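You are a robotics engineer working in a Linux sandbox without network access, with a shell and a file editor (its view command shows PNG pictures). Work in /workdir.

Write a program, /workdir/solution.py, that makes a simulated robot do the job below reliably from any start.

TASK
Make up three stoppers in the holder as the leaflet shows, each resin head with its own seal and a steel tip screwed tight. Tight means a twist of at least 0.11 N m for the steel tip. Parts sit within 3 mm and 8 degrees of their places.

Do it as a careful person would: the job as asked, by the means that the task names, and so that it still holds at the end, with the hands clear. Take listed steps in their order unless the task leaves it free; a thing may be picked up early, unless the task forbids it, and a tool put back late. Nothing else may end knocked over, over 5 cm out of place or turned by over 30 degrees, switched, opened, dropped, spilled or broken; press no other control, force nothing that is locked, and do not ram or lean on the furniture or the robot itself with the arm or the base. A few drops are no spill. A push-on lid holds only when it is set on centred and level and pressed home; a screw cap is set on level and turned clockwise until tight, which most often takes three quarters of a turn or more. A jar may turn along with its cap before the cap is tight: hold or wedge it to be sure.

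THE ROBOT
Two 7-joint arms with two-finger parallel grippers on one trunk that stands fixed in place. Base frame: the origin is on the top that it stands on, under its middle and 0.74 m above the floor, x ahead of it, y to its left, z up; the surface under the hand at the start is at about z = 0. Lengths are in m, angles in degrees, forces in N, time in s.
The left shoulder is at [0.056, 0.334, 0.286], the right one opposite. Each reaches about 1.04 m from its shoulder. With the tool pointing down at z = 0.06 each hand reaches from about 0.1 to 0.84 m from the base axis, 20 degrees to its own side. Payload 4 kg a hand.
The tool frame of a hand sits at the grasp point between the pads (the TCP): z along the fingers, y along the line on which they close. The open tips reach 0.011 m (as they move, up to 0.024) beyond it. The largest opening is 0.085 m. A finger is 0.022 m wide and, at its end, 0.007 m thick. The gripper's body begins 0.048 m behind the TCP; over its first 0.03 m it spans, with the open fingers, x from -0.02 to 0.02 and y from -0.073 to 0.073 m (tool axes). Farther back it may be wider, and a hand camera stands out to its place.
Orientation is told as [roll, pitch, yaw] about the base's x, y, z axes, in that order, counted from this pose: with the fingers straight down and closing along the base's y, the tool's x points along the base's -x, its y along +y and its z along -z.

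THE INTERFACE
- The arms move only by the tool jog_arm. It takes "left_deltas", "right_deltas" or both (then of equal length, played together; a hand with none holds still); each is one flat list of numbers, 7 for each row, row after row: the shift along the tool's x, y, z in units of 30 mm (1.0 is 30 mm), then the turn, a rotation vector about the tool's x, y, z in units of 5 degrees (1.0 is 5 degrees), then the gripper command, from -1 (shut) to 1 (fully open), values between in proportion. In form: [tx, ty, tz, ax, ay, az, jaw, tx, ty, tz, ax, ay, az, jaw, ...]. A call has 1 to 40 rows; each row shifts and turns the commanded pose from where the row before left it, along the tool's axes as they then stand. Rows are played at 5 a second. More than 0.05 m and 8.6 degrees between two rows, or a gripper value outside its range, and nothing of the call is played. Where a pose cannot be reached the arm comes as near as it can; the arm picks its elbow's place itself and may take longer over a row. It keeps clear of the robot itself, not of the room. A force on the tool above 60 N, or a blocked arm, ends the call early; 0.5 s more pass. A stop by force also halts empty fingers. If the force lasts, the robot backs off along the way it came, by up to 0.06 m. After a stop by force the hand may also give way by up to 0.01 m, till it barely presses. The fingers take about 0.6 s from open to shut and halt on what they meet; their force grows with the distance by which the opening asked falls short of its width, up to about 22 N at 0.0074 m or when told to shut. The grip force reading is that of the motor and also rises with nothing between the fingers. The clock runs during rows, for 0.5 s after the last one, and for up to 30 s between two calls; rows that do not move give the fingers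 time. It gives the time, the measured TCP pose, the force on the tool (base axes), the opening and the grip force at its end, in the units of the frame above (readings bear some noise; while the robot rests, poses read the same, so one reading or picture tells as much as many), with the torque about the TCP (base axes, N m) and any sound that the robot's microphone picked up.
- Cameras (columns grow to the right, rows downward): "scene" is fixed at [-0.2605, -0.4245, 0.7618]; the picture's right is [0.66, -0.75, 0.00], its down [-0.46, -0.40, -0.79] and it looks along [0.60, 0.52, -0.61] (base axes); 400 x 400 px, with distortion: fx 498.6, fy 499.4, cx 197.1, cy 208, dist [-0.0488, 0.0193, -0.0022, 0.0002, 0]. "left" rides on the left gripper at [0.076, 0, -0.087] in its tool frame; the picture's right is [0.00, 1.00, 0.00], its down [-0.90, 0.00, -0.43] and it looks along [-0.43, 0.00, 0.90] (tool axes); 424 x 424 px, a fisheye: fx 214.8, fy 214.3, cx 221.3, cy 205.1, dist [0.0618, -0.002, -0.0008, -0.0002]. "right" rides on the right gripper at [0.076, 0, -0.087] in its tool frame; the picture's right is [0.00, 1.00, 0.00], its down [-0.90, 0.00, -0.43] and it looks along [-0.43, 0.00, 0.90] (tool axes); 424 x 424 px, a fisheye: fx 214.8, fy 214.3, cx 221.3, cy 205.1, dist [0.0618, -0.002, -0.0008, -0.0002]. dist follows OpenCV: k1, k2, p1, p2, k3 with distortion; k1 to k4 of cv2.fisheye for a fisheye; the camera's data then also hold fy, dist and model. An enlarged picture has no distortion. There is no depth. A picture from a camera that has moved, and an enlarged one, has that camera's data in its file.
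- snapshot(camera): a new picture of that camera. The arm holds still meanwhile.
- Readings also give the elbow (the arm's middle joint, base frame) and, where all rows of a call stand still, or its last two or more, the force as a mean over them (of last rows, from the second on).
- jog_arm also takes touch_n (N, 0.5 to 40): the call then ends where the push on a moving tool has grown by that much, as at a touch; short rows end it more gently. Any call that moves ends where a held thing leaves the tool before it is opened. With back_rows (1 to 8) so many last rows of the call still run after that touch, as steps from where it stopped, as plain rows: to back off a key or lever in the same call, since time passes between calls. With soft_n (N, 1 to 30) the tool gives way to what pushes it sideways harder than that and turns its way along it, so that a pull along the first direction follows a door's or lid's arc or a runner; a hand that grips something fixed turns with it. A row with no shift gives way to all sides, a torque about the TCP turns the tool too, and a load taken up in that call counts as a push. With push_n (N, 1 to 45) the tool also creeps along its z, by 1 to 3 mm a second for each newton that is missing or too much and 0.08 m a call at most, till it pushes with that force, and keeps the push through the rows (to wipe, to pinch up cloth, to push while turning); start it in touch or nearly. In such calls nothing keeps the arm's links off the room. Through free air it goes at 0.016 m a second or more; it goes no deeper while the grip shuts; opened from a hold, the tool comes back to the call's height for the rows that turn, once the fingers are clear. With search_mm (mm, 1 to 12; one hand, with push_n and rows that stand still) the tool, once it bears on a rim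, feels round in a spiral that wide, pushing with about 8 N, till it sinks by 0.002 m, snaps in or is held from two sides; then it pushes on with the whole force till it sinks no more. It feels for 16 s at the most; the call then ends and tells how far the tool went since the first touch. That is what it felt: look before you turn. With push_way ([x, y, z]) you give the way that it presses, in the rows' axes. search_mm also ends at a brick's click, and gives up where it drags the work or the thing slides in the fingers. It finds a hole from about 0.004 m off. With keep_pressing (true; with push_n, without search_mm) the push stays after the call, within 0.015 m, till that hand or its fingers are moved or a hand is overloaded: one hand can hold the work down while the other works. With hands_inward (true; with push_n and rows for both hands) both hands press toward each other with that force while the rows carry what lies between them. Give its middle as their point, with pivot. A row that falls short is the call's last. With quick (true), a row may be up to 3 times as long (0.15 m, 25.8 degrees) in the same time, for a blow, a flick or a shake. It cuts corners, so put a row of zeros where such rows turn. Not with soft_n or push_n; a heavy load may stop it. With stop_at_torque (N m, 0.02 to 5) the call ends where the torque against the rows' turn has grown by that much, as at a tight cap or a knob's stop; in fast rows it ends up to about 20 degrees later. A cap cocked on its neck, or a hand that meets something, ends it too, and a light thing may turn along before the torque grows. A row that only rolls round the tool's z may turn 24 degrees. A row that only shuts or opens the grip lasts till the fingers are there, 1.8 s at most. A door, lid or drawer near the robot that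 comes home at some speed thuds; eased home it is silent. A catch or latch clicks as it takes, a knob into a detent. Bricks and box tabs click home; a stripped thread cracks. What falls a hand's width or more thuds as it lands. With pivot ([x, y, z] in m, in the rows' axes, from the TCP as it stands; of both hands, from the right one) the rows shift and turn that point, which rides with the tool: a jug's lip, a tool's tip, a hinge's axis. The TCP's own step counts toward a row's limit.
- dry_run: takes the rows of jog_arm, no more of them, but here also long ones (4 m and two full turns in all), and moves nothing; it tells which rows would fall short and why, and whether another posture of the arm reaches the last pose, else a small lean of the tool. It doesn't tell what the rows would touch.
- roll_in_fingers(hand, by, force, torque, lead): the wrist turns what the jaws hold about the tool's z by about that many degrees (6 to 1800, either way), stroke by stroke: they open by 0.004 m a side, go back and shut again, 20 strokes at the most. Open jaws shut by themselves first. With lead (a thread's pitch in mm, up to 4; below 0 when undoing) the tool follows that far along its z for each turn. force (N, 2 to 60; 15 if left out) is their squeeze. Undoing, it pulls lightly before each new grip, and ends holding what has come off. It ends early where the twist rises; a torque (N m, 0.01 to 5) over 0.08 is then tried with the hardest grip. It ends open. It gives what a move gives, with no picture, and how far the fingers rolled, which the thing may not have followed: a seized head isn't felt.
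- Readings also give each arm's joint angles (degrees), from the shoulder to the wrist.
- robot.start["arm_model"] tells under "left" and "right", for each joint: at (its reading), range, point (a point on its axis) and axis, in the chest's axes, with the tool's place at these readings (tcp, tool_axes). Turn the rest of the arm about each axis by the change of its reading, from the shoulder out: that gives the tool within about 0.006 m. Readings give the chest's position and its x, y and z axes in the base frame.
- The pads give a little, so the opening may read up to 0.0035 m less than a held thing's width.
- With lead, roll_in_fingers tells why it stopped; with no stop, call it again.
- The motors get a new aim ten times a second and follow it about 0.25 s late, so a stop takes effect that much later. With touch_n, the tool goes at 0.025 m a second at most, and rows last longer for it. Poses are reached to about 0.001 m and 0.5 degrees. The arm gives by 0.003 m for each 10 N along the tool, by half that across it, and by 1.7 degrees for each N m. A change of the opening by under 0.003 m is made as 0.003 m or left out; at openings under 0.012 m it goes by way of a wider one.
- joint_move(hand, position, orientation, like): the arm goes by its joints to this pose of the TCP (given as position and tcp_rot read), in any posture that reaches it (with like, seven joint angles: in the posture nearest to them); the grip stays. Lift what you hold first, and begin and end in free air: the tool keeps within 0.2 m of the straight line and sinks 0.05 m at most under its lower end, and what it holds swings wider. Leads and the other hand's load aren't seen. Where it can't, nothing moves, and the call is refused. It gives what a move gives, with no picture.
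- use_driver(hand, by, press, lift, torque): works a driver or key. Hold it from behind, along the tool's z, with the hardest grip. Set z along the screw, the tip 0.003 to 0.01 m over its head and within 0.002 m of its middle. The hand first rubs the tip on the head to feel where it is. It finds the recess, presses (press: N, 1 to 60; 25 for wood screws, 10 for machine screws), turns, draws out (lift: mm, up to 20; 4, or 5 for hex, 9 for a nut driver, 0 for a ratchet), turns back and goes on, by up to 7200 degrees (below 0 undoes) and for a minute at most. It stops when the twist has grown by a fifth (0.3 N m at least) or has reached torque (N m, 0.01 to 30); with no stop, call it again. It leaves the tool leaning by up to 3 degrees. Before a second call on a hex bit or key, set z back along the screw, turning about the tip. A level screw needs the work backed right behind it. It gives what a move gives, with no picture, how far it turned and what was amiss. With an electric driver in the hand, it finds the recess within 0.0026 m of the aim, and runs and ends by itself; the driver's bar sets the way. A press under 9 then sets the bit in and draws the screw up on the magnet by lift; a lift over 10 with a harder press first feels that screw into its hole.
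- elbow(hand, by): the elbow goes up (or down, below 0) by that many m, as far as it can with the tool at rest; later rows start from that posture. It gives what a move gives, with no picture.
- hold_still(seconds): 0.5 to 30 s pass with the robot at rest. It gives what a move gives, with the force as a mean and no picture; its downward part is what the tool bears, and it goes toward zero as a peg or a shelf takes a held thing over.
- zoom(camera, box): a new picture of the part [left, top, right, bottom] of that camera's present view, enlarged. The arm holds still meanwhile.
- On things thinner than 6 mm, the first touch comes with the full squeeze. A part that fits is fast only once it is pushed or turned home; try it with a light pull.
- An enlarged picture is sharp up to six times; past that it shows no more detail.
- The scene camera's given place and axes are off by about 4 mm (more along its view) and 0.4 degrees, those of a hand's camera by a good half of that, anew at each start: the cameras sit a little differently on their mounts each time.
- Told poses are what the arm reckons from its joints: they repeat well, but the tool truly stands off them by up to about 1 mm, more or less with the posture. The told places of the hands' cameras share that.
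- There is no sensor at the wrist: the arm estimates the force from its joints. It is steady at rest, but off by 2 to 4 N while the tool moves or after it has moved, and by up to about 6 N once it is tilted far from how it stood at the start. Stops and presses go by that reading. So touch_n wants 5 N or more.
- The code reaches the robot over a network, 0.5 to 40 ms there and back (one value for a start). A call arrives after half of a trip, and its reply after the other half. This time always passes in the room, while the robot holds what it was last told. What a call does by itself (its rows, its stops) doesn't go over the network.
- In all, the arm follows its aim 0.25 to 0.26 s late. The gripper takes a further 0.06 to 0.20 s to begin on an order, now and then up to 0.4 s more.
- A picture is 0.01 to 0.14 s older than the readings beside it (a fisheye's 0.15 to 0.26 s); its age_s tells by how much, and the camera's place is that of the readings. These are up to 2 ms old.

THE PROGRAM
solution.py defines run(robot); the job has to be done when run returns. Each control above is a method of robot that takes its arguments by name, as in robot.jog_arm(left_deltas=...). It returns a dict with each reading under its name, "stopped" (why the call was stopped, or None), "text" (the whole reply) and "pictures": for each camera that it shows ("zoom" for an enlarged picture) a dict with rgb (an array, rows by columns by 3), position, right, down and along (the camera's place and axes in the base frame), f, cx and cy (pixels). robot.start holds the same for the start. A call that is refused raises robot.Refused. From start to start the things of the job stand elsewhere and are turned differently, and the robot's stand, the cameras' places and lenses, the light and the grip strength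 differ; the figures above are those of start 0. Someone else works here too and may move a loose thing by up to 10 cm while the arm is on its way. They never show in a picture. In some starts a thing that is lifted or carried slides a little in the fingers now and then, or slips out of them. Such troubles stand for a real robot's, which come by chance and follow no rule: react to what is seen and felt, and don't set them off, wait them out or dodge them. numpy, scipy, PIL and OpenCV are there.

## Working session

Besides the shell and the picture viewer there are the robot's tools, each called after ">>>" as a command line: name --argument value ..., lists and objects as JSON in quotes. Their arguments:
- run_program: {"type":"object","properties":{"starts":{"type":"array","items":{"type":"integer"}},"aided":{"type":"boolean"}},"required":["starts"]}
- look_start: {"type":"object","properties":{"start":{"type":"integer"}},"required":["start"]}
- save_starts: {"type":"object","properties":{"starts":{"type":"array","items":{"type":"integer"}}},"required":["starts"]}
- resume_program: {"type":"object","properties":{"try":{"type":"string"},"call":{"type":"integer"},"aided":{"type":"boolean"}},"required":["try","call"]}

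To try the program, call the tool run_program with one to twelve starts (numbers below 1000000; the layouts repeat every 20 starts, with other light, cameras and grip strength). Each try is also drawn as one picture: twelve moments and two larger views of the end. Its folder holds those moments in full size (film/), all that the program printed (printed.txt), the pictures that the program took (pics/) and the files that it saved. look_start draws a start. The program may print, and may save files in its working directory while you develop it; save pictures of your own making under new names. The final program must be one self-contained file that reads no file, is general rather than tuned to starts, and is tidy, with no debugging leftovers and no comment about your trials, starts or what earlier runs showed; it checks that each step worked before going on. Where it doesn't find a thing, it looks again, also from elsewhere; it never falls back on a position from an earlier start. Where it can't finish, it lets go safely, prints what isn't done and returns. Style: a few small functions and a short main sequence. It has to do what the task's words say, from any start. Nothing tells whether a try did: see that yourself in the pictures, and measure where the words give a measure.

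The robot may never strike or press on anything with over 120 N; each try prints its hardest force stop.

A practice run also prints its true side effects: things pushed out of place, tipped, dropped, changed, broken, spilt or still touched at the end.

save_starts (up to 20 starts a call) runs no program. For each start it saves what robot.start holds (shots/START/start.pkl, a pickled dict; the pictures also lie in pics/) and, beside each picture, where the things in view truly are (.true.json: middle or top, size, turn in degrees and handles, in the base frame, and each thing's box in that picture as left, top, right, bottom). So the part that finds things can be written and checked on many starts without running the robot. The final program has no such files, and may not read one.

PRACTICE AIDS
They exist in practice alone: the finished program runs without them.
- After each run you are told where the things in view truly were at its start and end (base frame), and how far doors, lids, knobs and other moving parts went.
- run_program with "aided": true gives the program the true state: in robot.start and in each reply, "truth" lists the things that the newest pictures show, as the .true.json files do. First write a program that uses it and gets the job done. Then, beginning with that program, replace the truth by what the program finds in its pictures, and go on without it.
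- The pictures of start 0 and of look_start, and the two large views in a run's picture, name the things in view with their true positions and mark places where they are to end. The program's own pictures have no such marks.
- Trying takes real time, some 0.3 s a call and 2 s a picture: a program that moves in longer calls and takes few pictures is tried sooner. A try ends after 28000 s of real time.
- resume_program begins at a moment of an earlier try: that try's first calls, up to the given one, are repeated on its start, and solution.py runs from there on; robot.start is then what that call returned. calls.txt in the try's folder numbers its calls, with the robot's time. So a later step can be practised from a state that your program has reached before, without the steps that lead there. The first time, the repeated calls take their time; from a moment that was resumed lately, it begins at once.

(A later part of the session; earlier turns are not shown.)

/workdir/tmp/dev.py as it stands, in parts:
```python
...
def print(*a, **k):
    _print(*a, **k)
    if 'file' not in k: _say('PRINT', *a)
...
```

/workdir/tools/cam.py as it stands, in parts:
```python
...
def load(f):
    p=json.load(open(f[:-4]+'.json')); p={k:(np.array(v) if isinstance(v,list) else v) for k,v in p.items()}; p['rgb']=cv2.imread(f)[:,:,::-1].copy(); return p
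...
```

>>> run_program --starts '[3,4,6,7,8,10,11,17,18,1]' --aided true

```text
start 3: the program ran to its end; ended at 826 s after 304 calls; force stops 0; side effects: none; picture: runs/019_start3/film.png
truly, at the start (base frame, m): square resin head middle [0.233, 0.134, 0.028], turned 2.0 degrees; ribbed seal middle [0.394, 0.114, 0.011], turned 6.0 degrees; six-sided resin head middle [0.209, 0.023, 0.028], turned -8.0 degrees; ribbed seal middle [0.452, -0.039, 0.011], turned -92.0 degrees; eight-sided resin head middle [0.428, 0.182, 0.028], turned -9.0 degrees; ribbed seal middle [0.357, -0.142, 0.011], turned -167.0 degrees; steel tip middle [0.462, 0.037, 0.009], turned 21.0 degrees; steel tip middle [0.277, 0.283, 0.009], turned -179.0 degrees; steel tip middle [0.247, -0.09, 0.009], turned 16.0 degrees; leaflet middle [0.618, -0.003, 0.133], turned -91.0 degrees; thumb nut middle [0.335, 0.42, 0.008], turned 90.0 degrees; pouring funnel middle [0.44, 0.46, 0.027], turned 90.0 degrees; thumb nut middle [0.265, 0.42, 0.008], turned 90.0 degrees; funnel block middle [0.44, 0.46, 0.01], turned -90.0 degrees; ball stopper pattern middle [0.345, 0.495, 0.022], turned -90.0 degrees; pointed stopper pattern middle [0.265, 0.495, 0.025], turned -90.0 degrees
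truly, at the end (base frame, m): square resin head middle [0.32, 0.097, 0.043], turned 2.0 degrees; ribbed seal middle [0.32, 0.097, 0.052], turned -10.0 degrees; six-sided resin head middle [0.32, 0.025, 0.043], turned -29.0 degrees; ribbed seal middle [0.32, 0.025, 0.052], turned -76.0 degrees; eight-sided resin head middle [0.32, -0.047, 0.043], turned -48.0 degrees; ribbed seal middle [0.321, -0.047, 0.052], turned -157.0 degrees; steel tip middle [0.32, 0.097, 0.078], turned -97.0 degrees; steel tip middle [0.32, -0.047, 0.078], turned -79.0 degrees; steel tip middle [0.32, 0.025, 0.078], turned 94.0 degrees; faceted stopper pattern middle [0.265, 0.575, 0.023], turned -90.0 degrees; pointed stopper pattern middle [0.265, 0.495, 0.025], turned -90.0 degrees
All three stoppers are made up.

start 4: the program ran to its end; ended at 934 s after 363 calls; force stops 0; side effects: none; picture: runs/019_start4/film.png
truly, at the start (base frame, m): square resin head middle [0.131, -0.059, 0.028], turned 70.0 degrees; ribbed seal middle [0.137, -0.349, 0.011], turned 59.0 degrees; six-sided resin head middle [0.308, 0.041, 0.028], turned -50.0 degrees; ribbed seal middle [0.342, -0.133, 0.011], turned 18.0 degrees; eight-sided resin head middle [0.132, 0.018, 0.028], turned -107.0 degrees; ribbed seal middle [0.143, -0.251, 0.011], turned -36.0 degrees; steel tip middle [0.311, -0.333, 0.009], turned -179.0 degrees; steel tip middle [0.069, -0.091, 0.009], turned 69.0 degrees; steel tip middle [0.339, -0.056, 0.009], turned -15.0 degrees; leaflet middle [0.52, -0.13, 0.133], turned -91.0 degrees; lid middle [0.565, -0.655, 0.173], turned -115.0 degrees; pouring funnel middle [0.34, 0.26, 0.027], turned 90.0 degrees; funnel block middle [0.34, 0.26, 0.01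], turned -90.0 degrees; thumb nut middle [0.235, 0.22, 0.008], turned 90.0 degrees; spray can middle [0.565, -0.655, 0.089], turned -115.0 degrees; thumb nut middle [0.165, 0.22, 0.008], turned 90.0 degrees
truly, at the end (base frame, m): square resin head middle [0.22, -0.103, 0.043], turned 91.0 degrees; ribbed seal middle [0.22, -0.102, 0.052], turned 30.0 degrees; six-sided resin head middle [0.22, -0.175, 0.043], turned -30.0 degrees; ribbed seal middle [0.22, -0.175, 0.052], turned 17.0 degrees; eight-sided resin head middle [0.22, -0.247, 0.043], turned -135.0 degrees; ribbed seal middle [0.221, -0.247, 0.052], turned -52.0 degrees; steel tip middle [0.22, -0.247, 0.078], turned -7.0 degrees; steel tip middle [0.22, -0.175, 0.078], turned 81.0 degrees; steel tip middle [0.22, -0.103, 0.078], turned 45.0 degrees; mould box base middle [0.22, 0.595, 0.049], turned -90.0 degrees; faceted stopper pattern middle [0.165, 0.375, 0.023], turned -90.0 degrees; pointed stopper pattern middle [0.165, 0.295, 0.025], turned -90.0 degrees; drum stopper pattern middle [0.245, 0.375, 0.02], turned -90.0 degrees
All three stoppers are made up.

start 6: the program ran to its end; ended at 889 s after 331 calls; force stops 0; side effects: none; picture: runs/019_start6/film.png
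truly, at the start (base frame, m): square resin head middle [0.316, 0.119, 0.028], turned -97.0 degrees; ribbed seal middle [0.217, -0.345, 0.011], turned 51.0 degrees; six-sided resin head middle [0.169, -0.174, 0.028], turned -178.0 degrees; ribbed seal middle [0.113, -0.169, 0.011], turned -34.0 degrees; eight-sided resin head middle [0.197, 0.029, 0.028], turned 6.0 degrees; ribbed seal middle [0.414, -0.091, 0.011], turned 46.0 degrees; steel tip middle [0.38, 0.09, 0.009], turned 150.0 degrees; steel tip middle [0.188, 0.14, 0.009], turned 172.0 degrees; steel tip middle [0.3, -0.281, 0.009], turned -142.0 degrees; leaflet middle [0.562, -0.098, 0.133], turned -92.0 degrees; lid middle [0.615, -0.605, 0.173], turned -115.0 degrees; pouring funnel middle [0.39, 0.31, 0.027], turned 90.0 degrees; funnel block middle [0.39, 0.31, 0.01], turned -90.0 degrees; spray can middle [0.615, -0.605, 0.089], turned -115.0 degrees; thumb nut middle [0.285, 0.27, 0.008], turned 90.0 degrees; ball stopper pattern middle [0.295, 0.345, 0.022], turned -90.0 degrees
truly, at the end (base frame, m): square resin head middle [0.27, -0.053, 0.043], turned -88.0 degrees; ribbed seal middle [0.27, -0.053, 0.052], turned 6.0 degrees; six-sided resin head middle [0.27, -0.124, 0.043], turned -150.0 degrees; ribbed seal middle [0.27, -0.124, 0.052], turned -5.0 degrees; eight-sided resin head middle [0.27, -0.197, 0.043], turned 43.0 degrees; ribbed seal middle [0.27, -0.197, 0.052], turned 29.0 degrees; steel tip middle [0.27, -0.053, 0.078], turned -135.0 degrees; steel tip middle [0.27, -0.197, 0.078], turned -107.0 degrees; steel tip middle [0.27, -0.124, 0.078], turned 20.0 degrees; faceted stopper pattern middle [0.215, 0.425, 0.023], turned -90.0 degrees; mould box base middle [0.27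, 0.645, 0.049], turned -90.0 degrees; pointed stopper pattern middle [0.215, 0.345, 0.025], turned -90.0 degrees
All three stoppers are made up.

start 7: the program ran to its end; ended at 1049 s after 421 calls; force stops 0; side effects: none; picture: runs/019_start7/film.png
truly, at the start (base frame, m): square resin head middle [0.364, 0.093, 0.028], turned 76.0 degrees; ribbed seal middle [0.176, 0.003, 0.011], turned 29.0 degrees; six-sided resin head middle [0.19, 0.197, 0.028], turned 59.0 degrees; ribbed seal middle [0.348, -0.08, 0.011], turned -3.0 degrees; eight-sided resin head middle [0.332, 0.213, 0.028], turned 127.0 degrees; ribbed seal middle [0.283, -0.205, 0.011], turned 27.0 degrees; steel tip middle [0.12, -0.061, 0.009], turned 13.0 degrees; steel tip middle [0.23, 0.253, 0.009], turned 136.0 degrees; steel tip middle [0.208, -0.182, 0.009], turned -7.0 degrees; leaflet middle [0.556, -0.026, 0.133], turned -86.0 degrees; pouring funnel middle [0.39, 0.41, 0.027], turned 90.0 degrees; funnel block middle [0.39, 0.41, 0.01], turned -90.0 degrees; locating dome middle [0.425, 0.49, 0.009], turned 90.0 degrees; locating dome middle [0.37, 0.49, 0.009], turned 90.0 degrees; ball stopper pattern middle [0.295, 0.445, 0.022], turned -90.0 degrees; thumb nut middle [0.285, 0.37, 0.008], turned 90.0 degrees
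truly, at the end (base frame, m): square resin head middle [0.27, 0.047, 0.043], turned 90.0 degrees; ribbed seal middle [0.27, 0.047, 0.052], turned 15.0 degrees; six-sided resin head middle [0.27, -0.025, 0.043], turned -31.0 degrees; ribbed seal middle [0.27, -0.024, 0.052], turned -2.0 degrees; eight-sided resin head middle [0.27, -0.097, 0.043], turned 89.0 degrees; ribbed seal middle [0.27, -0.097, 0.052], turned 28.0 degrees; steel tip middle [0.27, 0.047, 0.078], turned 43.0 degrees; steel tip middle [0.27, -0.097, 0.078], turned 118.0 degrees; steel tip middle [0.27, -0.025, 0.078], turned 134.0 degrees; faceted stopper pattern middle [0.215, 0.525, 0.023], turned -90.0 degrees; pointed stopper pattern middle [0.215, 0.445, 0.025], turned -90.0 degrees; thumb nut middle [0.215, 0.37, 0.008], turned 90.0 degrees; drum stopper pattern middle [0.295, 0.525, 0.02], turned -90.0 degrees
Trying again: the steel tip slipped out of the fingers.
Trying again: the steel tip slipped out of the fingers.
Trying again: the steel tip slipped out of the fingers.
Trying again: the steel tip slipped out of the fingers.
Trying again: the steel tip slipped out of the fingers.
All three stoppers are made up.

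start 8: the program ran to its end; ended at 1673 s after 898 calls; force stops 0; side effects: none; picture: runs/019_start8/film.png
truly, at the start (base frame, m): square resin head middle [0.263, 0.163, 0.028], turned 2.0 degrees; ribbed seal middle [0.099, -0.173, 0.011], turned -79.0 degrees; six-sided resin head middle [0.073, 0.087, 0.028], turned -119.0 degrees; ribbed seal middle [0.085, -0.121, 0.011], turned 112.0 degrees; eight-sided resin head middle [0.147, 0.109, 0.028], turned 138.0 degrees; steel tip middle [0.076, -0.059, 0.009], turned 3.0 degrees; steel tip middle [0.165, -0.041, 0.009], turned 84.0 degrees; steel tip middle [0.298, -0.166, 0.009], turned -133.0 degrees; leaflet middle [0.466, -0.136, 0.133], turned -77.0 degrees; pouring funnel middle [0.34, 0.36, 0.027], turned 90.0 degrees; funnel block middle [0.34, 0.36, 0.01], turned -90.0 degrees; locating dome middle [0.375, 0.44, 0.009], turned 90.0 degrees; locating dome middle [0.32, 0.44, 0.009], turned 90.0 degrees; thumb nut middle [0.235, 0.32, 0.008], turned 90.0 degrees; ball stopper pattern middle [0.245, 0.395, 0.022], turned -90.0 degrees; locating dome middle [0.375, 0.495, 0.009], turned 90.0 degrees
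truly, at the end (base frame, m): square resin head middle [0.22, -0.003, 0.043], turned 0.0 degrees; ribbed seal middle [0.22, -0.003, 0.052], turned -33.0 degrees; six-sided resin head middle [0.22, -0.075, 0.043], turned -90.0 degrees; ribbed seal middle [0.221, -0.075, 0.052], turned 155.0 degrees; eight-sided resin head middle [0.22, -0.147, 0.043], turned 45.0 degrees; ribbed seal middle [0.22, -0.147, 0.052], turned 154.0 degrees; steel tip middle [0.22, -0.075, 0.078], turned 10.0 degrees; steel tip middle [0.165, -0.041, 0.009], turned 84.0 degrees; steel tip middle [0.22, -0.003, 0.078], turned 154.0 degrees; faceted stopper pattern middle [0.165, 0.475, 0.023], turned -90.0 degrees; pointed stopper pattern middle [0.165, 0.395, 0.025], turned -90.0 degrees; mould box base middle [0.22, 0.695, 0.049], turned -90.0 degrees; drum stopper pattern middle [0.245, 0.475, 0.02], turned -90.0 degrees; thumb nut middle [0.165, 0.32, 0.008], turned 90.0 degrees; ball stopper pattern middle [0.245, 0.395, 0.022], turned -90.0 degrees
Trying again: the black seal did not go down onto its seat.
Trying again: no posture reaches the place.
Trying again: no posture reaches the place.
Trying again: no posture reaches the place.
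Trying again: no posture reaches the place.
Trying again: no posture reaches the place.
Trying again: no posture reaches the place.
Trying again: no posture reaches the place.
Trying again: the steel tip can't be taken where it lies.
Trying again: the steel tip can't be taken where it lies.
Trying again: the steel tip can't be taken where it lies.
Trying again: the steel tip can't be taken where it lies.
Trying again: the steel tip can't be taken where it lies.
Trying again: the steel tip can't be taken where it lies.
Trying again: the steel tip can't be taken where it lies.
Trying again: the steel tip can't be taken where it lies.
Trying again: the steel tip can't be taken where it lies.
Trying again: the steel tip can't be taken where it lies.
Trying again: the steel tip can't be taken where it lies.
Trying again: the steel tip can't be taken where it lies.
Trying again: the steel tip can't be taken where it lies.
Trying again: the steel tip can't be taken where it lies.
Trying again: the steel tip can't be taken where it lies.
Trying again: the steel tip can't be taken where it lies.
Trying again: the steel tip can't be taken where it lies.
Trying again: the steel tip can't be taken where it lies.
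Trying again: the steel tip can't be taken where it lies.
Trying again: the steel tip can't be taken where it lies.
Trying again: the steel tip can't be taken where it lies.
Trying again: the steel tip can't be taken where it lies.
Trying again: the steel tip can't be taken where it lies.
Trying again: the steel tip can't be taken where it lies.
Stopping: the steel tip could not be fitted. Not done: steel tip in the eight-sided head's pocket.

start 10: the program ran to its end; ended at 1224 s after 567 calls; force stops 0; side effects: none; picture: runs/019_start10/film.png
truly, at the start (base frame, m): square resin head middle [0.375, -0.002, 0.028], turned -53.0 degrees; ribbed seal middle [0.26, -0.446, 0.011], turned -84.0 degrees; six-sided resin head middle [0.224, -0.046, 0.028], turned 156.0 degrees; ribbed seal middle [0.319, -0.352, 0.011], turned 18.0 degrees; eight-sided resin head middle [0.46, 0.041, 0.028], turned -100.0 degrees; ribbed seal middle [0.208, -0.209, 0.011], turned -152.0 degrees; steel tip middle [0.394, -0.059, 0.009], turned -44.0 degrees; steel tip middle [0.2, -0.164, 0.009], turned -70.0 degrees; steel tip middle [0.114, -0.195, 0.009], turned 117.0 degrees; leaflet middle [0.587, -0.273, 0.133], turned -82.0 degrees; pouring funnel middle [0.44, 0.26, 0.027], turned 90.0 degrees; funnel block middle [0.44, 0.26, 0.01], turned -90.0 degrees; lid middle [0.665, -0.655, 0.173], turned -115.0 degrees; thumb nut middle [0.335, 0.22, 0.008], turned 90.0 degrees; locating dome middle [0.475, 0.34, 0.009], turned 90.0 degrees; ball stopper pattern middle [0.345, 0.295, 0.022], turned -90.0 degrees
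truly, at the end (base frame, m): square resin head middle [0.32, -0.103, 0.043], turned -88.0 degrees; ribbed seal middle [0.32, -0.103, 0.052], turned -89.0 degrees; six-sided resin head middle [0.32, -0.175, 0.043], turned 150.0 degrees; ribbed seal middle [0.32, -0.175, 0.052], turned 19.0 degrees; eight-sided resin head middle [0.32, -0.247, 0.043], turned -91.0 degrees; ribbed seal middle [0.32, -0.247, 0.052], turned -123.0 degrees; steel tip middle [0.32, -0.247, 0.078], turned 118.0 degrees; steel tip middle [0.32, -0.103, 0.078], turned 23.0 degrees; steel tip middle [0.32, -0.175, 0.078], turned 70.0 degrees
All three stoppers are made up.

start 11: the program ran to its end; ended at 880 s after 330 calls; force stops 0; side effects: none; picture: runs/019_start11/film.png
truly, at the start (base frame, m): square resin head middle [0.408, -0.125, 0.028], turned -163.0 degrees; ribbed seal middle [0.472, -0.209, 0.011], turned 89.0 degrees; six-sided resin head middle [0.431, 0.13, 0.028], turned -36.0 degrees; ribbed seal middle [0.361, -0.238, 0.011], turned -109.0 degrees; eight-sided resin head middle [0.471, 0.207, 0.028], turned 40.0 degrees; ribbed seal middle [0.198, -0.371, 0.011], turned 118.0 degrees; steel tip middle [0.157, -0.133, 0.009], turned -97.0 degrees; steel tip middle [0.271, 0.081, 0.009], turned -140.0 degrees; steel tip middle [0.194, -0.299, 0.009], turned 114.0 degrees; leaflet middle [0.61, -0.072, 0.133], turned -89.0 degrees; pouring funnel middle [0.44, 0.36, 0.027], turned 90.0 degrees; thumb nut middle [0.335, 0.32, 0.008], turned 90.0 degrees; lid middle [0.665, -0.555, 0.173], turned -115.0 degrees; funnel block middle [0.44, 0.36, 0.01], turned -90.0 degrees; thumb nut middle [0.265, 0.32, 0.008], turned 90.0 degrees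; ball stopper pattern middle [0.345, 0.395, 0.022], turned -90.0 degrees
truly, at the end (base frame, m): square resin head middle [0.32, -0.003, 0.043], turned -178.0 degrees; ribbed seal middle [0.32, -0.003, 0.052], turned 119.0 degrees; six-sided resin head middle [0.32, -0.075, 0.043], turned -29.0 degrees; ribbed seal middle [0.32, -0.075, 0.052], turned -78.0 degrees; eight-sided resin head middle [0.32, -0.147, 0.043], turned -46.0 degrees; ribbed seal middle [0.32, -0.147, 0.052], turned 131.0 degrees; steel tip middle [0.32, -0.075, 0.078], turned 4.0 degrees; steel tip middle [0.32, -0.003, 0.078], turned 123.0 degrees; steel tip middle [0.32, -0.147, 0.078], turned 162.0 degrees; faceted stopper pattern middle [0.265, 0.475, 0.023], turned -90.0 degrees
All three stoppers are made up.

start 17: the program ran to its end; ended at 1425 s after 678 calls; force stops 0; side effects: none; picture: runs/019_start17/film.png
truly, at the start (base frame, m): square resin head middle [0.083, -0.107, 0.028], turned -3.0 degrees; ribbed seal middle [0.393, -0.381, 0.011], turned -2.0 degrees; six-sided resin head middle [0.258, 0.016, 0.028], turned 157.0 degrees; ribbed seal middle [0.138, -0.362, 0.011], turned -25.0 degrees; eight-sided resin head middle [0.361, -0.038, 0.028], turned 26.0 degrees; ribbed seal middle [0.34, -0.285, 0.011], turned 131.0 degrees; steel tip middle [0.343, -0.389, 0.009], turned 98.0 degrees; steel tip middle [0.395, -0.435, 0.009], turned 27.0 degrees; steel tip middle [0.414, -0.281, 0.009], turned 108.0 degrees; lid middle [0.615, -0.755, 0.173], turned -115.0 degrees; spray can middle [0.615, -0.755, 0.089], turned -115.0 degrees; leaflet middle [0.564, -0.275, 0.133], turned -90.0 degrees; pouring funnel middle [0.39, 0.16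, 0.027], turned 90.0 degrees; funnel block middle [0.39, 0.16, 0.01], turned -90.0 degrees; gloss paint tin middle [0.585, -0.875, 0.059], turned -80.0 degrees; locating dome middle [0.425, 0.24, 0.009], turned 90.0 degrees
truly, at the end (base frame, m): square resin head middle [0.27, -0.203, 0.043], turned 2.0 degrees; ribbed seal middle [0.27, -0.203, 0.052], turned -18.0 degrees; six-sided resin head middle [0.306, -0.5, 0.017], turned 150.0 degrees; ribbed seal middle [0.315, -0.493, 0.014], turned -33.0 degrees; eight-sided resin head middle [0.27, -0.346, 0.043], turned 0.0 degrees; ribbed seal middle [0.27, -0.346, 0.052], turned 132.0 degrees; steel tip middle [0.311, -0.464, 0.009], turned 94.0 degrees; steel tip middle [0.335, -0.476, 0.009], turned 131.0 degrees; steel tip middle [0.27, -0.203, 0.078], turned 19.0 degrees; mould box base middle [0.27, 0.495, 0.049], turned -90.0 degrees
Trying again: no posture reaches the place.
Trying again: no posture reaches the place.
Trying again: no posture reaches the place.
Trying again: the steel tip slipped out of the fingers.
Trying again: the tip did not come tight: the arm has no room for the strokes.
Trying again: the fingers met something beside the steel tip.
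Stopping: the steel tip was not found. Not done: steel tip in the six-sided head's pocket; steel tip in the eight-sided head's pocket.

start 18: the program ran to its end; ended at 1453 s after 699 calls; force stops 0; side effects: st tip2 is still touched; picture: runs/019_start18/film.png
truly, at the start (base frame, m): square resin head middle [0.085, 0.017, 0.028], turned 87.0 degrees; ribbed seal middle [0.331, -0.434, 0.011], turned -165.0 degrees; six-sided resin head middle [0.125, -0.196, 0.028], turned 12.0 degrees; ribbed seal middle [0.382, -0.368, 0.011], turned 113.0 degrees; eight-sided resin head middle [0.424, 0.095, 0.028], turned -167.0 degrees; ribbed seal middle [0.255, -0.376, 0.011], turned -79.0 degrees; steel tip middle [0.363, -0.105, 0.009], turned 145.0 degrees; steel tip middle [0.045, -0.178, 0.009], turned -132.0 degrees; steel tip middle [0.281, -0.457, 0.009], turned 101.0 degrees; lid middle [0.615, -0.655, 0.173], turned -115.0 degrees; spray can middle [0.615, -0.655, 0.089], turned -115.0 degrees; leaflet middle [0.563, -0.16, 0.133], turned -90.0 degrees; gloss paint tin middle [0.585, -0.775, 0.059], turned -80.0 degrees; thumb nut middle [0.285, 0.22, 0.008], turned 90.0 degrees; pouring funnel middle [0.39, 0.26, 0.027], turned 90.0 degrees; funnel block middle [0.39, 0.26, 0.01], turned -90.0 degrees
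truly, at the end (base frame, m): square resin head middle [0.27, -0.103, 0.043], turned 92.0 degrees; ribbed seal middle [0.27, -0.103, 0.052], turned -56.0 degrees; six-sided resin head middle [0.274, -0.168, 0.047], turned 92.0 degrees; ribbed seal middle [0.276, -0.165, 0.056], turned 76.0 degrees; eight-sided resin head middle [-0.083, -0.566, 0.212], turned -43.0 degrees; ribbed seal middle [-0.081, -0.568, 0.221], turned 46.0 degrees; steel tip middle [0.27, -0.103, 0.078], turned 95.0 degrees; steel tip middle [0.281, -0.156, 0.08], turned 175.0 degrees; steel tip middle [-0.075, -0.571, 0.248], turned -89.0 degrees; faceted stopper pattern middle [0.215, 0.375, 0.023], turned -90.0 degrees; mould box base middle [0.27, 0.595, 0.049], turned -90.0 degrees
Trying again: the black seal slipped out of the fingers.
Trying again: the black seal slipped out of the fingers.
Trying again: the steel tip slipped out of the fingers.
Trying again: the tip did not come tight: the arm was blocked (arm near the robot's body); the commanded pose is now the measured one.
Stopping: the steel tip was not found. Not done: steel tip in the eight-sided head's pocket.

start 1: the program ran to its end; ended at 999 s after 387 calls; force stops 0; side effects: none; picture: runs/019_start1/film.png
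truly, at the start (base frame, m): square resin head middle [0.235, 0.017, 0.028], turned 83.0 degrees; ribbed seal middle [0.26, -0.393, 0.011], turned -134.0 degrees; six-sided resin head middle [0.357, 0.091, 0.028], turned 38.0 degrees; ribbed seal middle [0.341, -0.212, 0.011], turned -171.0 degrees; eight-sided resin head middle [0.166, -0.071, 0.028], turned -168.0 degrees; ribbed seal middle [0.102, -0.396, 0.011], turned -100.0 degrees; steel tip middle [0.35, -0.28, 0.009], turned -130.0 degrees; steel tip middle [0.097, -0.182, 0.009], turned 68.0 degrees; steel tip middle [0.34, -0.501, 0.009], turned -152.0 degrees; leaflet middle [0.507, -0.107, 0.133], turned -93.0 degrees; lid middle [0.565, -0.705, 0.173], turned -115.0 degrees; spray can middle [0.565, -0.705, 0.089], turned -115.0 degrees; pouring funnel middle [0.34, 0.21, 0.027], turned 90.0 degrees
truly, at the end (base frame, m): square resin head middle [0.22, -0.153, 0.043], turned 91.0 degrees; ribbed seal middle [0.22, -0.153, 0.052], turned -165.0 degrees; six-sided resin head middle [0.22, -0.225, 0.043], turned 31.0 degrees; ribbed seal middle [0.22, -0.225, 0.052], turned 175.0 degrees; eight-sided resin head middle [0.22, -0.297, 0.043], turned 178.0 degrees; ribbed seal middle [0.22, -0.297, 0.052], turned -88.0 degrees; steel tip middle [0.22, -0.225, 0.078], turned 110.0 degrees; steel tip middle [0.22, -0.153, 0.078], turned 51.0 degrees; steel tip middle [0.22, -0.297, 0.078], turned -118.0 degrees; mould box base middle [0.22, 0.545, 0.049], turned -90.0 degrees; faceted stopper pattern middle [0.165, 0.325, 0.023], turned -90.0 degrees
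Trying again: the square head is no longer where it was.
All three stoppers are made up.
```

```bash
cd /workdir; grep -n -e "did not come" runs/019_start1[78]/log.txt | cut -c1-100; awk -F'[][]' '$2>=0' runs/019_start17/log.txt | grep -n "did not come" | cut -c1-20; n=$(grep -n "did not come" runs/019_start17/log.txt | cut -d: -f1); sed -n "$((n-14)),$((n+12))p" runs/019_start17/log.txt | cut -c1-420
```

```text
runs/019_start17/log.txt:327:[331] PRINT Trying again: the tip did not come tight: the arm has no ro
runs/019_start18/log.txt:391:[400] PRINT Trying again: the tip did not come tight: the arm was block
327:[331] PRINT Tryi
[323] joint_move right  t=719 [269.0, -273.8, 130.6] [0, 0, 120] w 19.6 F [0.3, 1.0, 0.6]  
[325] jog_arm right {'touch_n': 7} t=723 [269.4, -274.1, 91.9] [0, 0, 120] w 19.6 F [-1.2, -0.4, 2.5] stopped in row 15 (right hand): the force on the tool changed by as much as was asked; the commanded pose now lies on the row's line, as far along as  
[326] jog_arm right {'touch_n': 7} t=724 [269.6, -273.9, 91.9] [0, 0, 120] w 19.6 F [-0.8, -0.1, 3.2] stopped in row 2 (right hand): the force on the tool changed by as much as was asked; the commanded pose now lies on the row's line, as far along as t 
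[326] INSERT steel tip [269.4, -274.1, 81.5] yaw 15 pitch None aim [269.4, -274.1, 91.9] cpu 0.1
[327] roll_in_fingers right {'by': 900, 'torque': 0.16} t=789 [270.8, -274.8, 91.3] [0, 0, -10] w 29.7 F [-0.8, -1.0, 0.2]  
[327]     fingers rolled: 496.0 | strokes: 8 [44.1, 15.9, 36.5, 145.1, -23.6, 24.1, -176.3]
[328] roll_in_fingers right {'by': 900, 'torque': 0.16} t=818 [270.6, -274.8, 91.1] [0, 0, -9] w 19.6 F [-0.8, -1.1, 0.3] the arm has no room for the strokes 
[328]     fingers rolled: 2.0 | strokes: 5 | stopped: the arm has no room for the strokes [44.0, 15.9, 36.4, 145.1, -23.7, 24.1, -176.2]
[329] roll_in_fingers right {'by': 900, 'torque': 0.16} t=846 [270.5, -274.9, 91.1] [0, 0, -9] w 19.6 F [-0.8, -1.0, 0.6] the arm has no room for the strokes 
[329]     fingers rolled: 2.0 | strokes: 5 | stopped: the arm has no room for the strokes [44.0, 15.9, 36.4, 145.2, -23.7, 24.1, -176.2]
[330] roll_in_fingers right {'by': 900, 'torque': 0.16} t=874 [270.4, -274.9, 91.0] [0, 0, -9] w 19.6 F [-0.9, -1.2, 0.5] the arm has no room for the strokes 
[330]     fingers rolled: 2.0 | strokes: 5 | stopped: the arm has no room for the strokes [43.9, 16.0, 36.4, 145.2, -23.7, 24.1, -176.1]
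[331] roll_in_fingers right {'by': 900, 'torque': 0.16} t=900 [270.4, -274.8, 90.8] [0, 0, -9] w 19.6 F [-0.8, -0.9, 0.6] the arm has no room for the strokes 
[331]     fingers rolled: 2.0 | strokes: 5 | stopped: the arm has no room for the strokes [43.9, 16.0, 36.4, 145.2, -23.8, 24.1, -176.1]
[331] PRINT Trying again: the tip did not come tight: the arm has no room for the strokes.
[332] jog_arm right  t=901 [268.7, -273.2, 131.1] [0, 0, -9] w 19.6 F [-0.6, -0.1, -1.9]  
[333] joint_move right  t=904 [315.1, -220.3, 202.4] [2, 7, 29] w 19.6 F [1.2, -1.7, -2.5]  
[334] joint_move right  t=906 [349.8, -196.6, 321.3] [0, 10, 60] w 19.6 F [0.0, -0.7, -2.3]  
[337] IDENTIFY at [363.4, -153.1, 0.0] -> None  cpu 0.5
[338] IDENTIFY at [395.4, -165.1, 0.0] -> None  cpu 0.5
[338] SCAN [319.4, -249.1, 0.0] 0.42 missing ['steel tip'] others 5 cpu 1.4
[339] joint_move right  t=912 [224.9, -422.2, 321.3] [0, 10, 60] w 19.6 F [-0.4, -1.3, -0.6]  
[342] IDENTIFY at [218.4, -358.1, 0.0] -> None  cpu 0.5
[343] IDENTIFY at [254.4, -414.1, 0.0] -> None  cpu 0.5
[344] IDENTIFY at [290.4, -394.1, 0.0] -> None  cpu 0.5
[344] SCAN [194.4, -474.1, 0.0] 0.42 missing ['steel tip'] others 5 cpu 1.9
[345] joint_move right  t=917 [197.4, -257.0, 324.6] [0, 7, 150] w 19.6 F [-0.3, -1.5, 0.6]  
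```

```bash
cd /workdir && n=$(grep -n "did not come" runs/019_start18/log.txt | cut -d: -f1); sed -n "$((n-16)),$((n+6))p" runs/019_start18/log.txt | cut -c1-460
```

```text
[390] jog_arm right  t=898 [270.1, -444.4, 86.7] [0, 0, 75] w 19.3 F [-2.0, -1.6, 1.4]  
[391] joint_move right  t=901 [264.2, -408.1, 103.2] [5, 7, 91] w 19.3 F [-1.3, -2.3, 0.8]  
[392] joint_move right  t=903 [274.9, -344.7, 135.2] [1, 6, 104] w 19.3 F [-1.2, -2.4, -0.1]  
[393] joint_move right  t=904 [269.6, -245.5, 130.5] [0, 0, 105] w 19.3 F [-0.9, -2.8, 0.8]  
[395] jog_arm right {'touch_n': 7} t=908 [270.5, -247.5, 90.5] [0, 0, 105] w 19.3 F [-1.8, -1.7, 2.1] stopped in row 15 (right hand): the force on the tool changed by as much as was asked; the commanded pose now lies on the row's line, as far along as  
[395] INSERT steel tip [270.0, -246.5, 81.5] yaw 270 pitch None aim [270.0, -246.5, 91.9] cpu 0.1
[396] roll_in_fingers right {'by': 900, 'torque': 0.16} t=969 [271.2, -246.9, 89.1] [0, 0, 15] w 29.2 F [-2.0, -1.9, 0.7] the arm was blocked (arm near the robot's body); the commanded pose is now the measured one 
[396]     stops so far: 1 | stopped: the arm was blocked (arm near the robot's body); the commanded pose is now the measured one | fingers rolled: 481.0 | strokes: 8 [64.6, 89.3, 132.0, 145.0, -53.7, 112.5, -77.2]
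[397] roll_in_fingers right {'by': 900, 'torque': 0.16} t=977 [271.2, -246.9, 89.0] [0, 0, 15] w 29.2 F [-1.8, -1.8, 0.8] the arm was blocked (arm near the robot's body); the commanded pose is now the measured one 
[397]     stops so far: 2 | stopped: the arm was blocked (arm near the robot's body); the commanded pose is now the measured one | fingers rolled: 0.0 | strokes: 0 [64.6, 89.4, 132.0, 145.1, -53.7, 112.5, -77.2]
[398] roll_in_fingers right {'by': 900, 'torque': 0.16} t=985 [271.2, -246.9, 89.0] [0, 0, 15] w 29.2 F [-1.9, -1.8, 0.7] the arm was blocked (arm near the robot's body); the commanded pose is now the measured one 
[398]     stops so far: 3 | stopped: the arm was blocked (arm near the robot's body); the commanded pose is now the measured one | fingers rolled: 0.0 | strokes: 0 [64.6, 89.4, 132.0, 145.1, -53.7, 112.5, -77.2]
[399] roll_in_fingers right {'by': 900, 'torque': 0.16} t=993 [271.2, -246.9, 89.0] [0, 0, 15] w 29.2 F [-2.0, -1.7, 0.7] the arm was blocked (arm near the robot's body); the commanded pose is now the measured one 
[399]     stops so far: 4 | stopped: the arm was blocked (arm near the robot's body); the commanded pose is now the measured one | fingers rolled: 0.0 | strokes: 0 [64.6, 89.4, 132.0, 145.1, -53.7, 112.5, -77.2]
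[400] roll_in_fingers right {'by': 900, 'torque': 0.16} t=1001 [271.2, -246.9, 88.9] [0, 0, 15] w 29.2 F [-1.9, -1.8, 0.7] the arm was blocked (arm near the robot's body); the commanded pose is now the measured one 
[400]     stops so far: 5 | stopped: the arm was blocked (arm near the robot's body); the commanded pose is now the measured one | fingers rolled: 0.0 | strokes: 0 [64.6, 89.4, 132.0, 145.1, -53.7, 112.5, -77.2]
[400] PRINT Trying again: the tip did not come tight: the arm was blocked (arm near the robot's body); the commanded pose is now the measured one.
[401] jog_arm right  t=1002 [271.2, -246.9, 88.9] [0, 0, 15] w 25.9 F [-1.8, -1.7, 0.6] stopped in row 1 (right hand): the arm was blocked (arm near the robot's body); the commanded pose is now the measured one 
[402] joint_move right  t=1003 [268.4, -247.7, 91.1] [1, 0, 14] w 19.3 F [-4.5, -2.0, 0.7] stopped (right hand): the arm was blocked (arm near the robot's body); the commanded pose is now the measured one 
[403] joint_move REFUSED it found no way there; nothing moved right [46.0, 51.0, 86.0, 122.0, -32.0, 95.0, -109.0] from [64.9, 88.1, 131.1, 144.8, -53.2, 111.3, -78.8]
[404] joint_move right  t=1007 [222.1, -153.3, 162.7] [37, 8, 34] w 19.6 F [-3.3, -3.1, 0.3]  
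[405] joint_move right  t=1009 [162.9, -205.8, 237.5] [41, 11, 70] w 19.6 F [-3.2, -0.7, 1.6]  
[406] joint_move right  t=1012 [245.5, -239.2, 322.0] [0, 10, 90] w 19.6 F [-1.5, -2.8, -0.2]  
```

```bash
cd /workdir && for r in runs/019_*; do echo "== $r"; grep -B3 -A1 "roll_in_fingers" $r/log.txt | grep -e roll_in -e "fingers rolled" | sed -e 's/{.*} t=[0-9]*//' -e 's/the twist at the wrist rose to the torque asked for/TIGHT/g' -e 's/ F \[.*\]//' -e 's/roll_in_fingers//' | paste - - | sed 's/  */ /g' | cut -c1-200 | grep -v -e "no room" -e "rolled: 0.0"; done; python3 - <<'EOF'
import pickle
s=pickle.load(open('/workdir/shots/17/start.pkl','rb')); print(s['arm_model']['right']['range'])
EOF
```

```text
== runs/019_start1
[250] left [220.0, -152.4, 89.2] [0, -1, 44] w 29.6 	[250] fingers rolled: 900.0 | strokes: 6 [52.8, 45.1, -32.5, 90.3, 29.4, 53.2, 40.2]
[251] left [219.2, -152.5, 89.5] [-1, -1, 82] w 30.4 TIGHT 	[251] fingers rolled: 185.0 | strokes: 4 | stopped: TIGHT [59.5, 42.6, -21.1, 90.2, 19.6, 51.2, 9.7]
[316] left [220.6, -224.3, 89.8] [0, -1, 29] w 29.2 	[316] fingers rolled: 900.0 | strokes: 6 [59.1, 52.0, -30.5, 73.7, 28.1, 61.8, 57.4]
[317] left [218.8, -224.6, 88.9] [-1, 0, 74] w 29.2 TIGHT 	[317] fingers rolled: 185.0 | strokes: 4 | stopped: TIGHT [64.7, 49.7, -18.9, 74.3, 18.0, 58.9, 19.7]
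[379] left [219.8, -296.7, 88.4] [0, 0, 0] w 29.6 	[379] fingers rolled: 900.0 | strokes: 6 [64.5, 60.9, -30.4, 53.2, 27.9, 72.0, 90.4]
[380] left [219.8, -297.1, 87.9] [0, 0, 31] w 30.0 TIGHT 	[380] fingers rolled: 190.0 | strokes: 3 | stopped: TIGHT [67.0, 60.0, -23.6, 52.7, 21.8, 71.3, 61.9]
== runs/019_start10
[483] left [319.2, -101.8, 89.9] [-1, 0, -45] w 29.5 	[483] fingers rolled: 900.0 | strokes: 6 [29.7, 51.4, -51.4, 91.1, 44.3, 59.4, 131.4]
[484] left [319.9, -101.5, 89.6] [0, 1, -1] w 29.3 TIGHT 	[484] fingers rolled: 182.0 | strokes: 3 | stopped: TIGHT [34.6, 47.4, -41.2, 90.9, 35.3, 55.3, 93.9]
[519] left [319.3, -173.6, 89.6] [0, -1, -30] w 29.3 	[519] fingers rolled: 900.0 | strokes: 6 [41.0, 54.4, -43.8, 77.1, 39.4, 63.3, 120.1]
[520] left [320.3, -173.1, 90.1] [-1, 0, 8] w 29.3 TIGHT 	[520] fingers rolled: 192.0 | strokes: 3 | stopped: TIGHT [44.5, 51.5, -35.1, 77.6, 31.6, 59.9, 86.9]
[558] left [320.4, -246.6, 89.5] [0, 0, -59] w 29.5 	[558] fingers rolled: 900.0 | strokes: 6 [49.1, 61.5, -42.5, 58.4, 38.4, 71.9, 153.2]
[559] left [319.9, -245.9, 89.0] [0, 0, 98] w 29.3 TIGHT 	[559] fingers rolled: 191.0 | strokes: 4 | stopped: TIGHT [61.6, 55.5, -9.7, 59.0, 9.1, 66.0, 11.7]
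== runs/019_start11
[231] right [320.1, -3.2, 89.5] [1, 0, 15] w 29.3 	[231] fingers rolled: 810.0 | strokes: 6 [85.9, 40.2, 52.9, 111.4, -43.2, 50.2, -175.2]
[232] right [320.7, -3.8, 89.4] [0, 0, 144] w 29.5 TIGHT 	[232] fingers rolled: 271.0 | strokes: 4 | stopped: TIGHT [62.3, 31.8, 15.8, 110.5, -13.4, 39.0, -74.4]
[286] left [320.5, -74.8, 90.0] [0, -1, 0] w 29.5 	[286] fingers rolled: 900.0 | strokes: 6 [34.6, 43.3, -37.0, 96.7, 33.2, 50.5, 94.5]
[287] left [319.2, -74.2, 90.3] [-1, -1, 26] w 29.5 TIGHT 	[287] fingers rolled: 198.0 | strokes: 3 | stopped: TIGHT [37.1, 41.7, -32.4, 97.4, 29.2, 48.4, 71.3]
[321] left [319.4, -146.2, 90.1] [0, 0, -75] w 29.5 	[321] fingers rolled: 810.0 | strokes: 6 [35.0, 54.9, -51.2, 82.5, 45.0, 63.8, 160.7]
[322] left [319.5, -146.0, 90.5] [0, 0, 35] w 29.5 TIGHT 	[322] fingers rolled: 305.0 | strokes: 4 | stopped: TIGHT [45.7, 47.3, -28.2, 82.9, 25.1, 55.7, 65.0]
== runs/019_start17
[266] left [270.1, -203.1, 89.9] [0, 0, -45] w 29.7 	[266] fingers rolled: 900.0 | strokes: 6 [47.9, 55.0, -42.4, 74.4, 37.6, 64.7, 131.0]
[267] left [269.3, -202.8, 90.4] [0, 0, -16] w 30.4 TIGHT 	[267] fingers rolled: 172.0 | strokes: 3 | stopped: TIGHT [50.4, 53.0, -36.8, 75.1, 33.3, 62.5, 104.0]
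[327] right [270.8, -274.8, 91.3] [0, 0, -10] w 29.7 	[327] fingers rolled: 496.0 | strokes: 8 [44.1, 15.9, 36.5, 145.1, -23.6, 24.1, -176.3]
== runs/019_start18
[261] left [269.8, -102.6, 90.1] [0, -1, -76] w 29.2 	[261] fingers rolled: 900.0 | strokes: 6 [31.1, 51.7, -57.0, 96.4, 49.2, 59.4, 151.1]
[262] left [270.1, -103.0, 89.7] [-1, 0, -30] w 29.2 TIGHT 	[262] fingers rolled: 164.0 | strokes: 3 | stopped: TIGHT [35.6, 47.1, -47.3, 96.6, 41.3, 54.2, 111.1]
[315] left [269.5, -176.4, 88.7] [0, -1, 14] w 29.2 	[315] fingers rolled: 900.0 | strokes: 6 [48.7, 50.4, -35.9, 80.8, 32.5, 59.5, 74.0]
[316] left [269.3, -175.6, 88.7] [-1, -1, 54] w 29.2 TIGHT 	[316] fingers rolled: 191.0 | strokes: 4 | stopped: TIGHT [53.8, 47.4, -25.5, 81.9, 23.7, 55.7, 40.5]
[396] right [271.2, -246.9, 89.1] [0, 0, 15] w 29.2 the arm was blocked (arm near the robot's body); the commanded pose is now the measured one 	[396] stops so far: 1 | stopped: the arm was blocked (a
[397] right [271.2, -246.9, 89.0] [0, 0, 15] w 29.2 the arm was blocked (arm near the robot's body); the commanded pose is now the measured one 	[397] stops so far: 2 | stopped: the arm was blocked (a
[398] right [271.2, -246.9, 89.0] [0, 0, 15] w 29.2 the arm was blocked (arm near the robot's body); the commanded pose is now the measured one 	[398] stops so far: 3 | stopped: the arm was blocked (a
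[399] right [271.2, -246.9, 89.0] [0, 0, 15] w 29.2 the arm was blocked (arm near the robot's body); the commanded pose is now the measured one 	[399] stops so far: 4 | stopped: the arm was blocked (a
[400] right [271.2, -246.9, 88.9] [0, 0, 15] w 29.2 the arm was blocked (arm near the robot's body); the commanded pose is now the measured one 	[400] stops so far: 5 | stopped: the arm was blocked (a
== runs/019_start3
[214] right [320.7, 97.4, 89.8] [0, 0, 35] w 30.2 	[214] fingers rolled: 850.0 | strokes: 6 [82.7, 44.1, 40.1, 94.0, -33.5, 54.3, -175.5]
[215] right [319.5, 96.9, 89.6] [0, 0, -165] w 29.5 TIGHT 	[215] fingers rolled: 245.0 | strokes: 4 | stopped: TIGHT [56.7, 39.4, -2.5, 93.0, 1.6, 47.4, -45.0]
[260] right [320.0, 24.8, 90.3] [0, 0, 105] w 29.5 	[260] fingers rolled: 900.0 | strokes: 6 [69.2, 34.5, 22.7, 106.3, -18.9, 42.5, -111.3]
[261] right [320.1, 24.6, 89.9] [0, 0, 143] w 29.5 TIGHT 	[261] fingers rolled: 179.0 | strokes: 3 | stopped: TIGHT [61.8, 33.6, 12.2, 105.9, -10.6, 41.2, -81.0]
[295] right [320.1, -46.8, 89.7] [0, 0, 5] w 29.5 	[295] fingers rolled: 850.0 | strokes: 6 [87.0, 40.3, 59.9, 117.1, -46.8, 50.9, -175.3]
[296] right [320.6, -46.9, 89.2] [0, 0, 158] w 30.2 TIGHT 	[296] fingers rolled: 259.0 | strokes: 4 | stopped: TIGHT [57.5, 29.2, 14.4, 115.6, -12.1, 37.1, -57.3]
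== runs/019_start4
[229] left [219.9, -102.1, 90.1] [0, 0, -100] w 29.7 	[229] fingers rolled: 820.0 | strokes: 6 [34.1, 53.4, -62.3, 99.4, 53.3, 62.3, 165.2]
[230] left [220.0, -102.0, 89.4] [1, 0, 42] w 29.7 TIGHT 	[230] fingers rolled: 270.0 | strokes: 4 | stopped: TIGHT [49.9, 40.1, -30.1, 99.7, 25.5, 47.7, 46.1]
[291] left [220.1, -174.8, 89.0] [0, 0, -95] w 29.7 	[291] fingers rolled: 830.0 | strokes: 6 [43.1, 56.3, -56.4, 85.3, 49.3, 65.1, 165.9]
[292] left [220.9, -173.7, 88.7] [0, 0, 45] w 29.7 TIGHT 	[292] fingers rolled: 271.0 | strokes: 4 | stopped: TIGHT [57.2, 45.7, -25.8, 85.7, 22.5, 53.8, 45.6]
[354] left [220.5, -247.1, 89.9] [0, 0, -15] w 29.7 	[354] fingers rolled: 900.0 | strokes: 6 [57.2, 56.2, -37.9, 68.4, 34.2, 65.8, 98.7]
[355] left [219.4, -246.6, 90.0] [-1, -1, 18] w 29.7 TIGHT 	[355] fingers rolled: 190.0 | strokes: 3 | stopped: TIGHT [60.5, 53.7, -30.1, 69.5, 27.9, 62.8, 69.3]
== runs/019_start6
[214] right [269.3, -53.1, 89.6] [0, 0, 120] w 29.2 	[214] fingers rolled: 900.0 | strokes: 6 [74.2, 26.9, 28.8, 123.6, -23.1, 34.4, -88.6]
[215] right [269.0, -53.4, 89.1] [0, 0, 163] w 29.2 TIGHT 	[215] fingers rolled: 175.0 | strokes: 4 | stopped: TIGHT [63.0, 25.4, 13.9, 123.6, -11.9, 31.8, -57.2]
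[270] left [270.0, -124.9, 90.2] [-1, 0, -15] w 29.6 	[270] fingers rolled: 900.0 | strokes: 6 [38.8, 48.2, -45.2, 92.3, 39.7, 55.8, 97.9]
[271] left [269.4, -124.1, 90.4] [-1, 0, 21] w 30.4 TIGHT 	[271] fingers rolled: 197.0 | strokes: 3 | stopped: TIGHT [43.2, 44.7, -36.3, 93.2, 32.0, 51.5, 67.1]
[323] right [270.2, -196.9, 88.6] [0, 0, 90] w 29.2 	[323] fingers rolled: 900.0 | strokes: 6 [73.0, 23.2, 53.2, 140.6, -38.0, 31.0, -78.2]
[324] right [270.2, -196.7, 88.3] [1, 0, 129] w 29.2 TIGHT 	[324] fingers rolled: 175.0 | strokes: 4 | stopped: TIGHT [66.9, 21.2, 44.5, 140.1, -31.8, 28.9, -47.0]
== runs/019_start7
[248] right [269.3, 46.8, 89.1] [0, 0, 40] w 29.2 	[248] fingers rolled: 830.0 | strokes: 6 [87.5, 37.2, 39.7, 108.3, -32.4, 46.1, -170.6]
[249] right [269.4, 46.9, 89.0] [0, 0, -170] w 29.2 TIGHT 	[249] fingers rolled: 245.0 | strokes: 4 | stopped: TIGHT [60.0, 33.1, -1.2, 106.7, 1.0, 40.5, -51.7]
[304] left [270.2, -24.6, 89.5] [0, 0, -100] w 29.2 	[304] fingers rolled: 880.0 | strokes: 6 [19.1, 51.1, -66.0, 109.6, 56.0, 58.9, 169.5]
[305] left [269.7, -24.2, 89.5] [-1, 0, 42] w 29.2 TIGHT 	[305] fingers rolled: 193.0 | strokes: 4 | stopped: TIGHT [36.7, 35.4, -32.6, 110.5, 28.5, 41.5, 52.1]
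[412] left [270.5, -96.9, 87.6] [0, 0, 59] w 29.2 	[412] fingers rolled: 900.0 | strokes: 7 [43.9, 42.1, -31.7, 96.7, 27.9, 49.7, 33.2]
[413] left [269.9, -96.8, 88.0] [0, -1, 84] w 29.2 TIGHT 	[413] fingers rolled: 196.0 | strokes: 4 | stopped: TIGHT [49.3, 40.1, -23.1, 96.9, 20.6, 47.8, 13.8]
== runs/019_start8
[231] right [220.1, -3.4, 89.7] [0, 0, 90] w 29.7 	[231] fingers rolled: 900.0 | strokes: 6 [82.3, 27.8, 25.3, 120.7, -20.7, 35.2, -132.5]
[232] right [219.9, -3.6, 89.4] [0, -1, 126] w 30.0 TIGHT 	[232] fingers rolled: 198.0 | strokes: 3 | stopped: TIGHT [75.2, 26.9, 15.8, 120.5, -13.6, 33.7, -104.0]
[329] left [219.8, -74.9, 89.2] [0, 0, -100] w 29.2 	[329] fingers rolled: 820.0 | strokes: 6 [30.7, 51.9, -63.6, 104.7, 54.1, 60.2, 164.0]
[330] left [220.0, -74.9, 88.4] [0, 0, 38] w 29.2 TIGHT 	[330] fingers rolled: 277.0 | strokes: 4 | stopped: TIGHT [47.4, 38.1, -31.7, 104.9, 27.6, 45.3, 48.1]
[[-175.0, 175.0], [-126.0, 126.0], [-175.0, 175.0], [2.0, 145.0], [-175.0, 175.0], [-117.0, 117.0], [-175.0, 175.0]]
```

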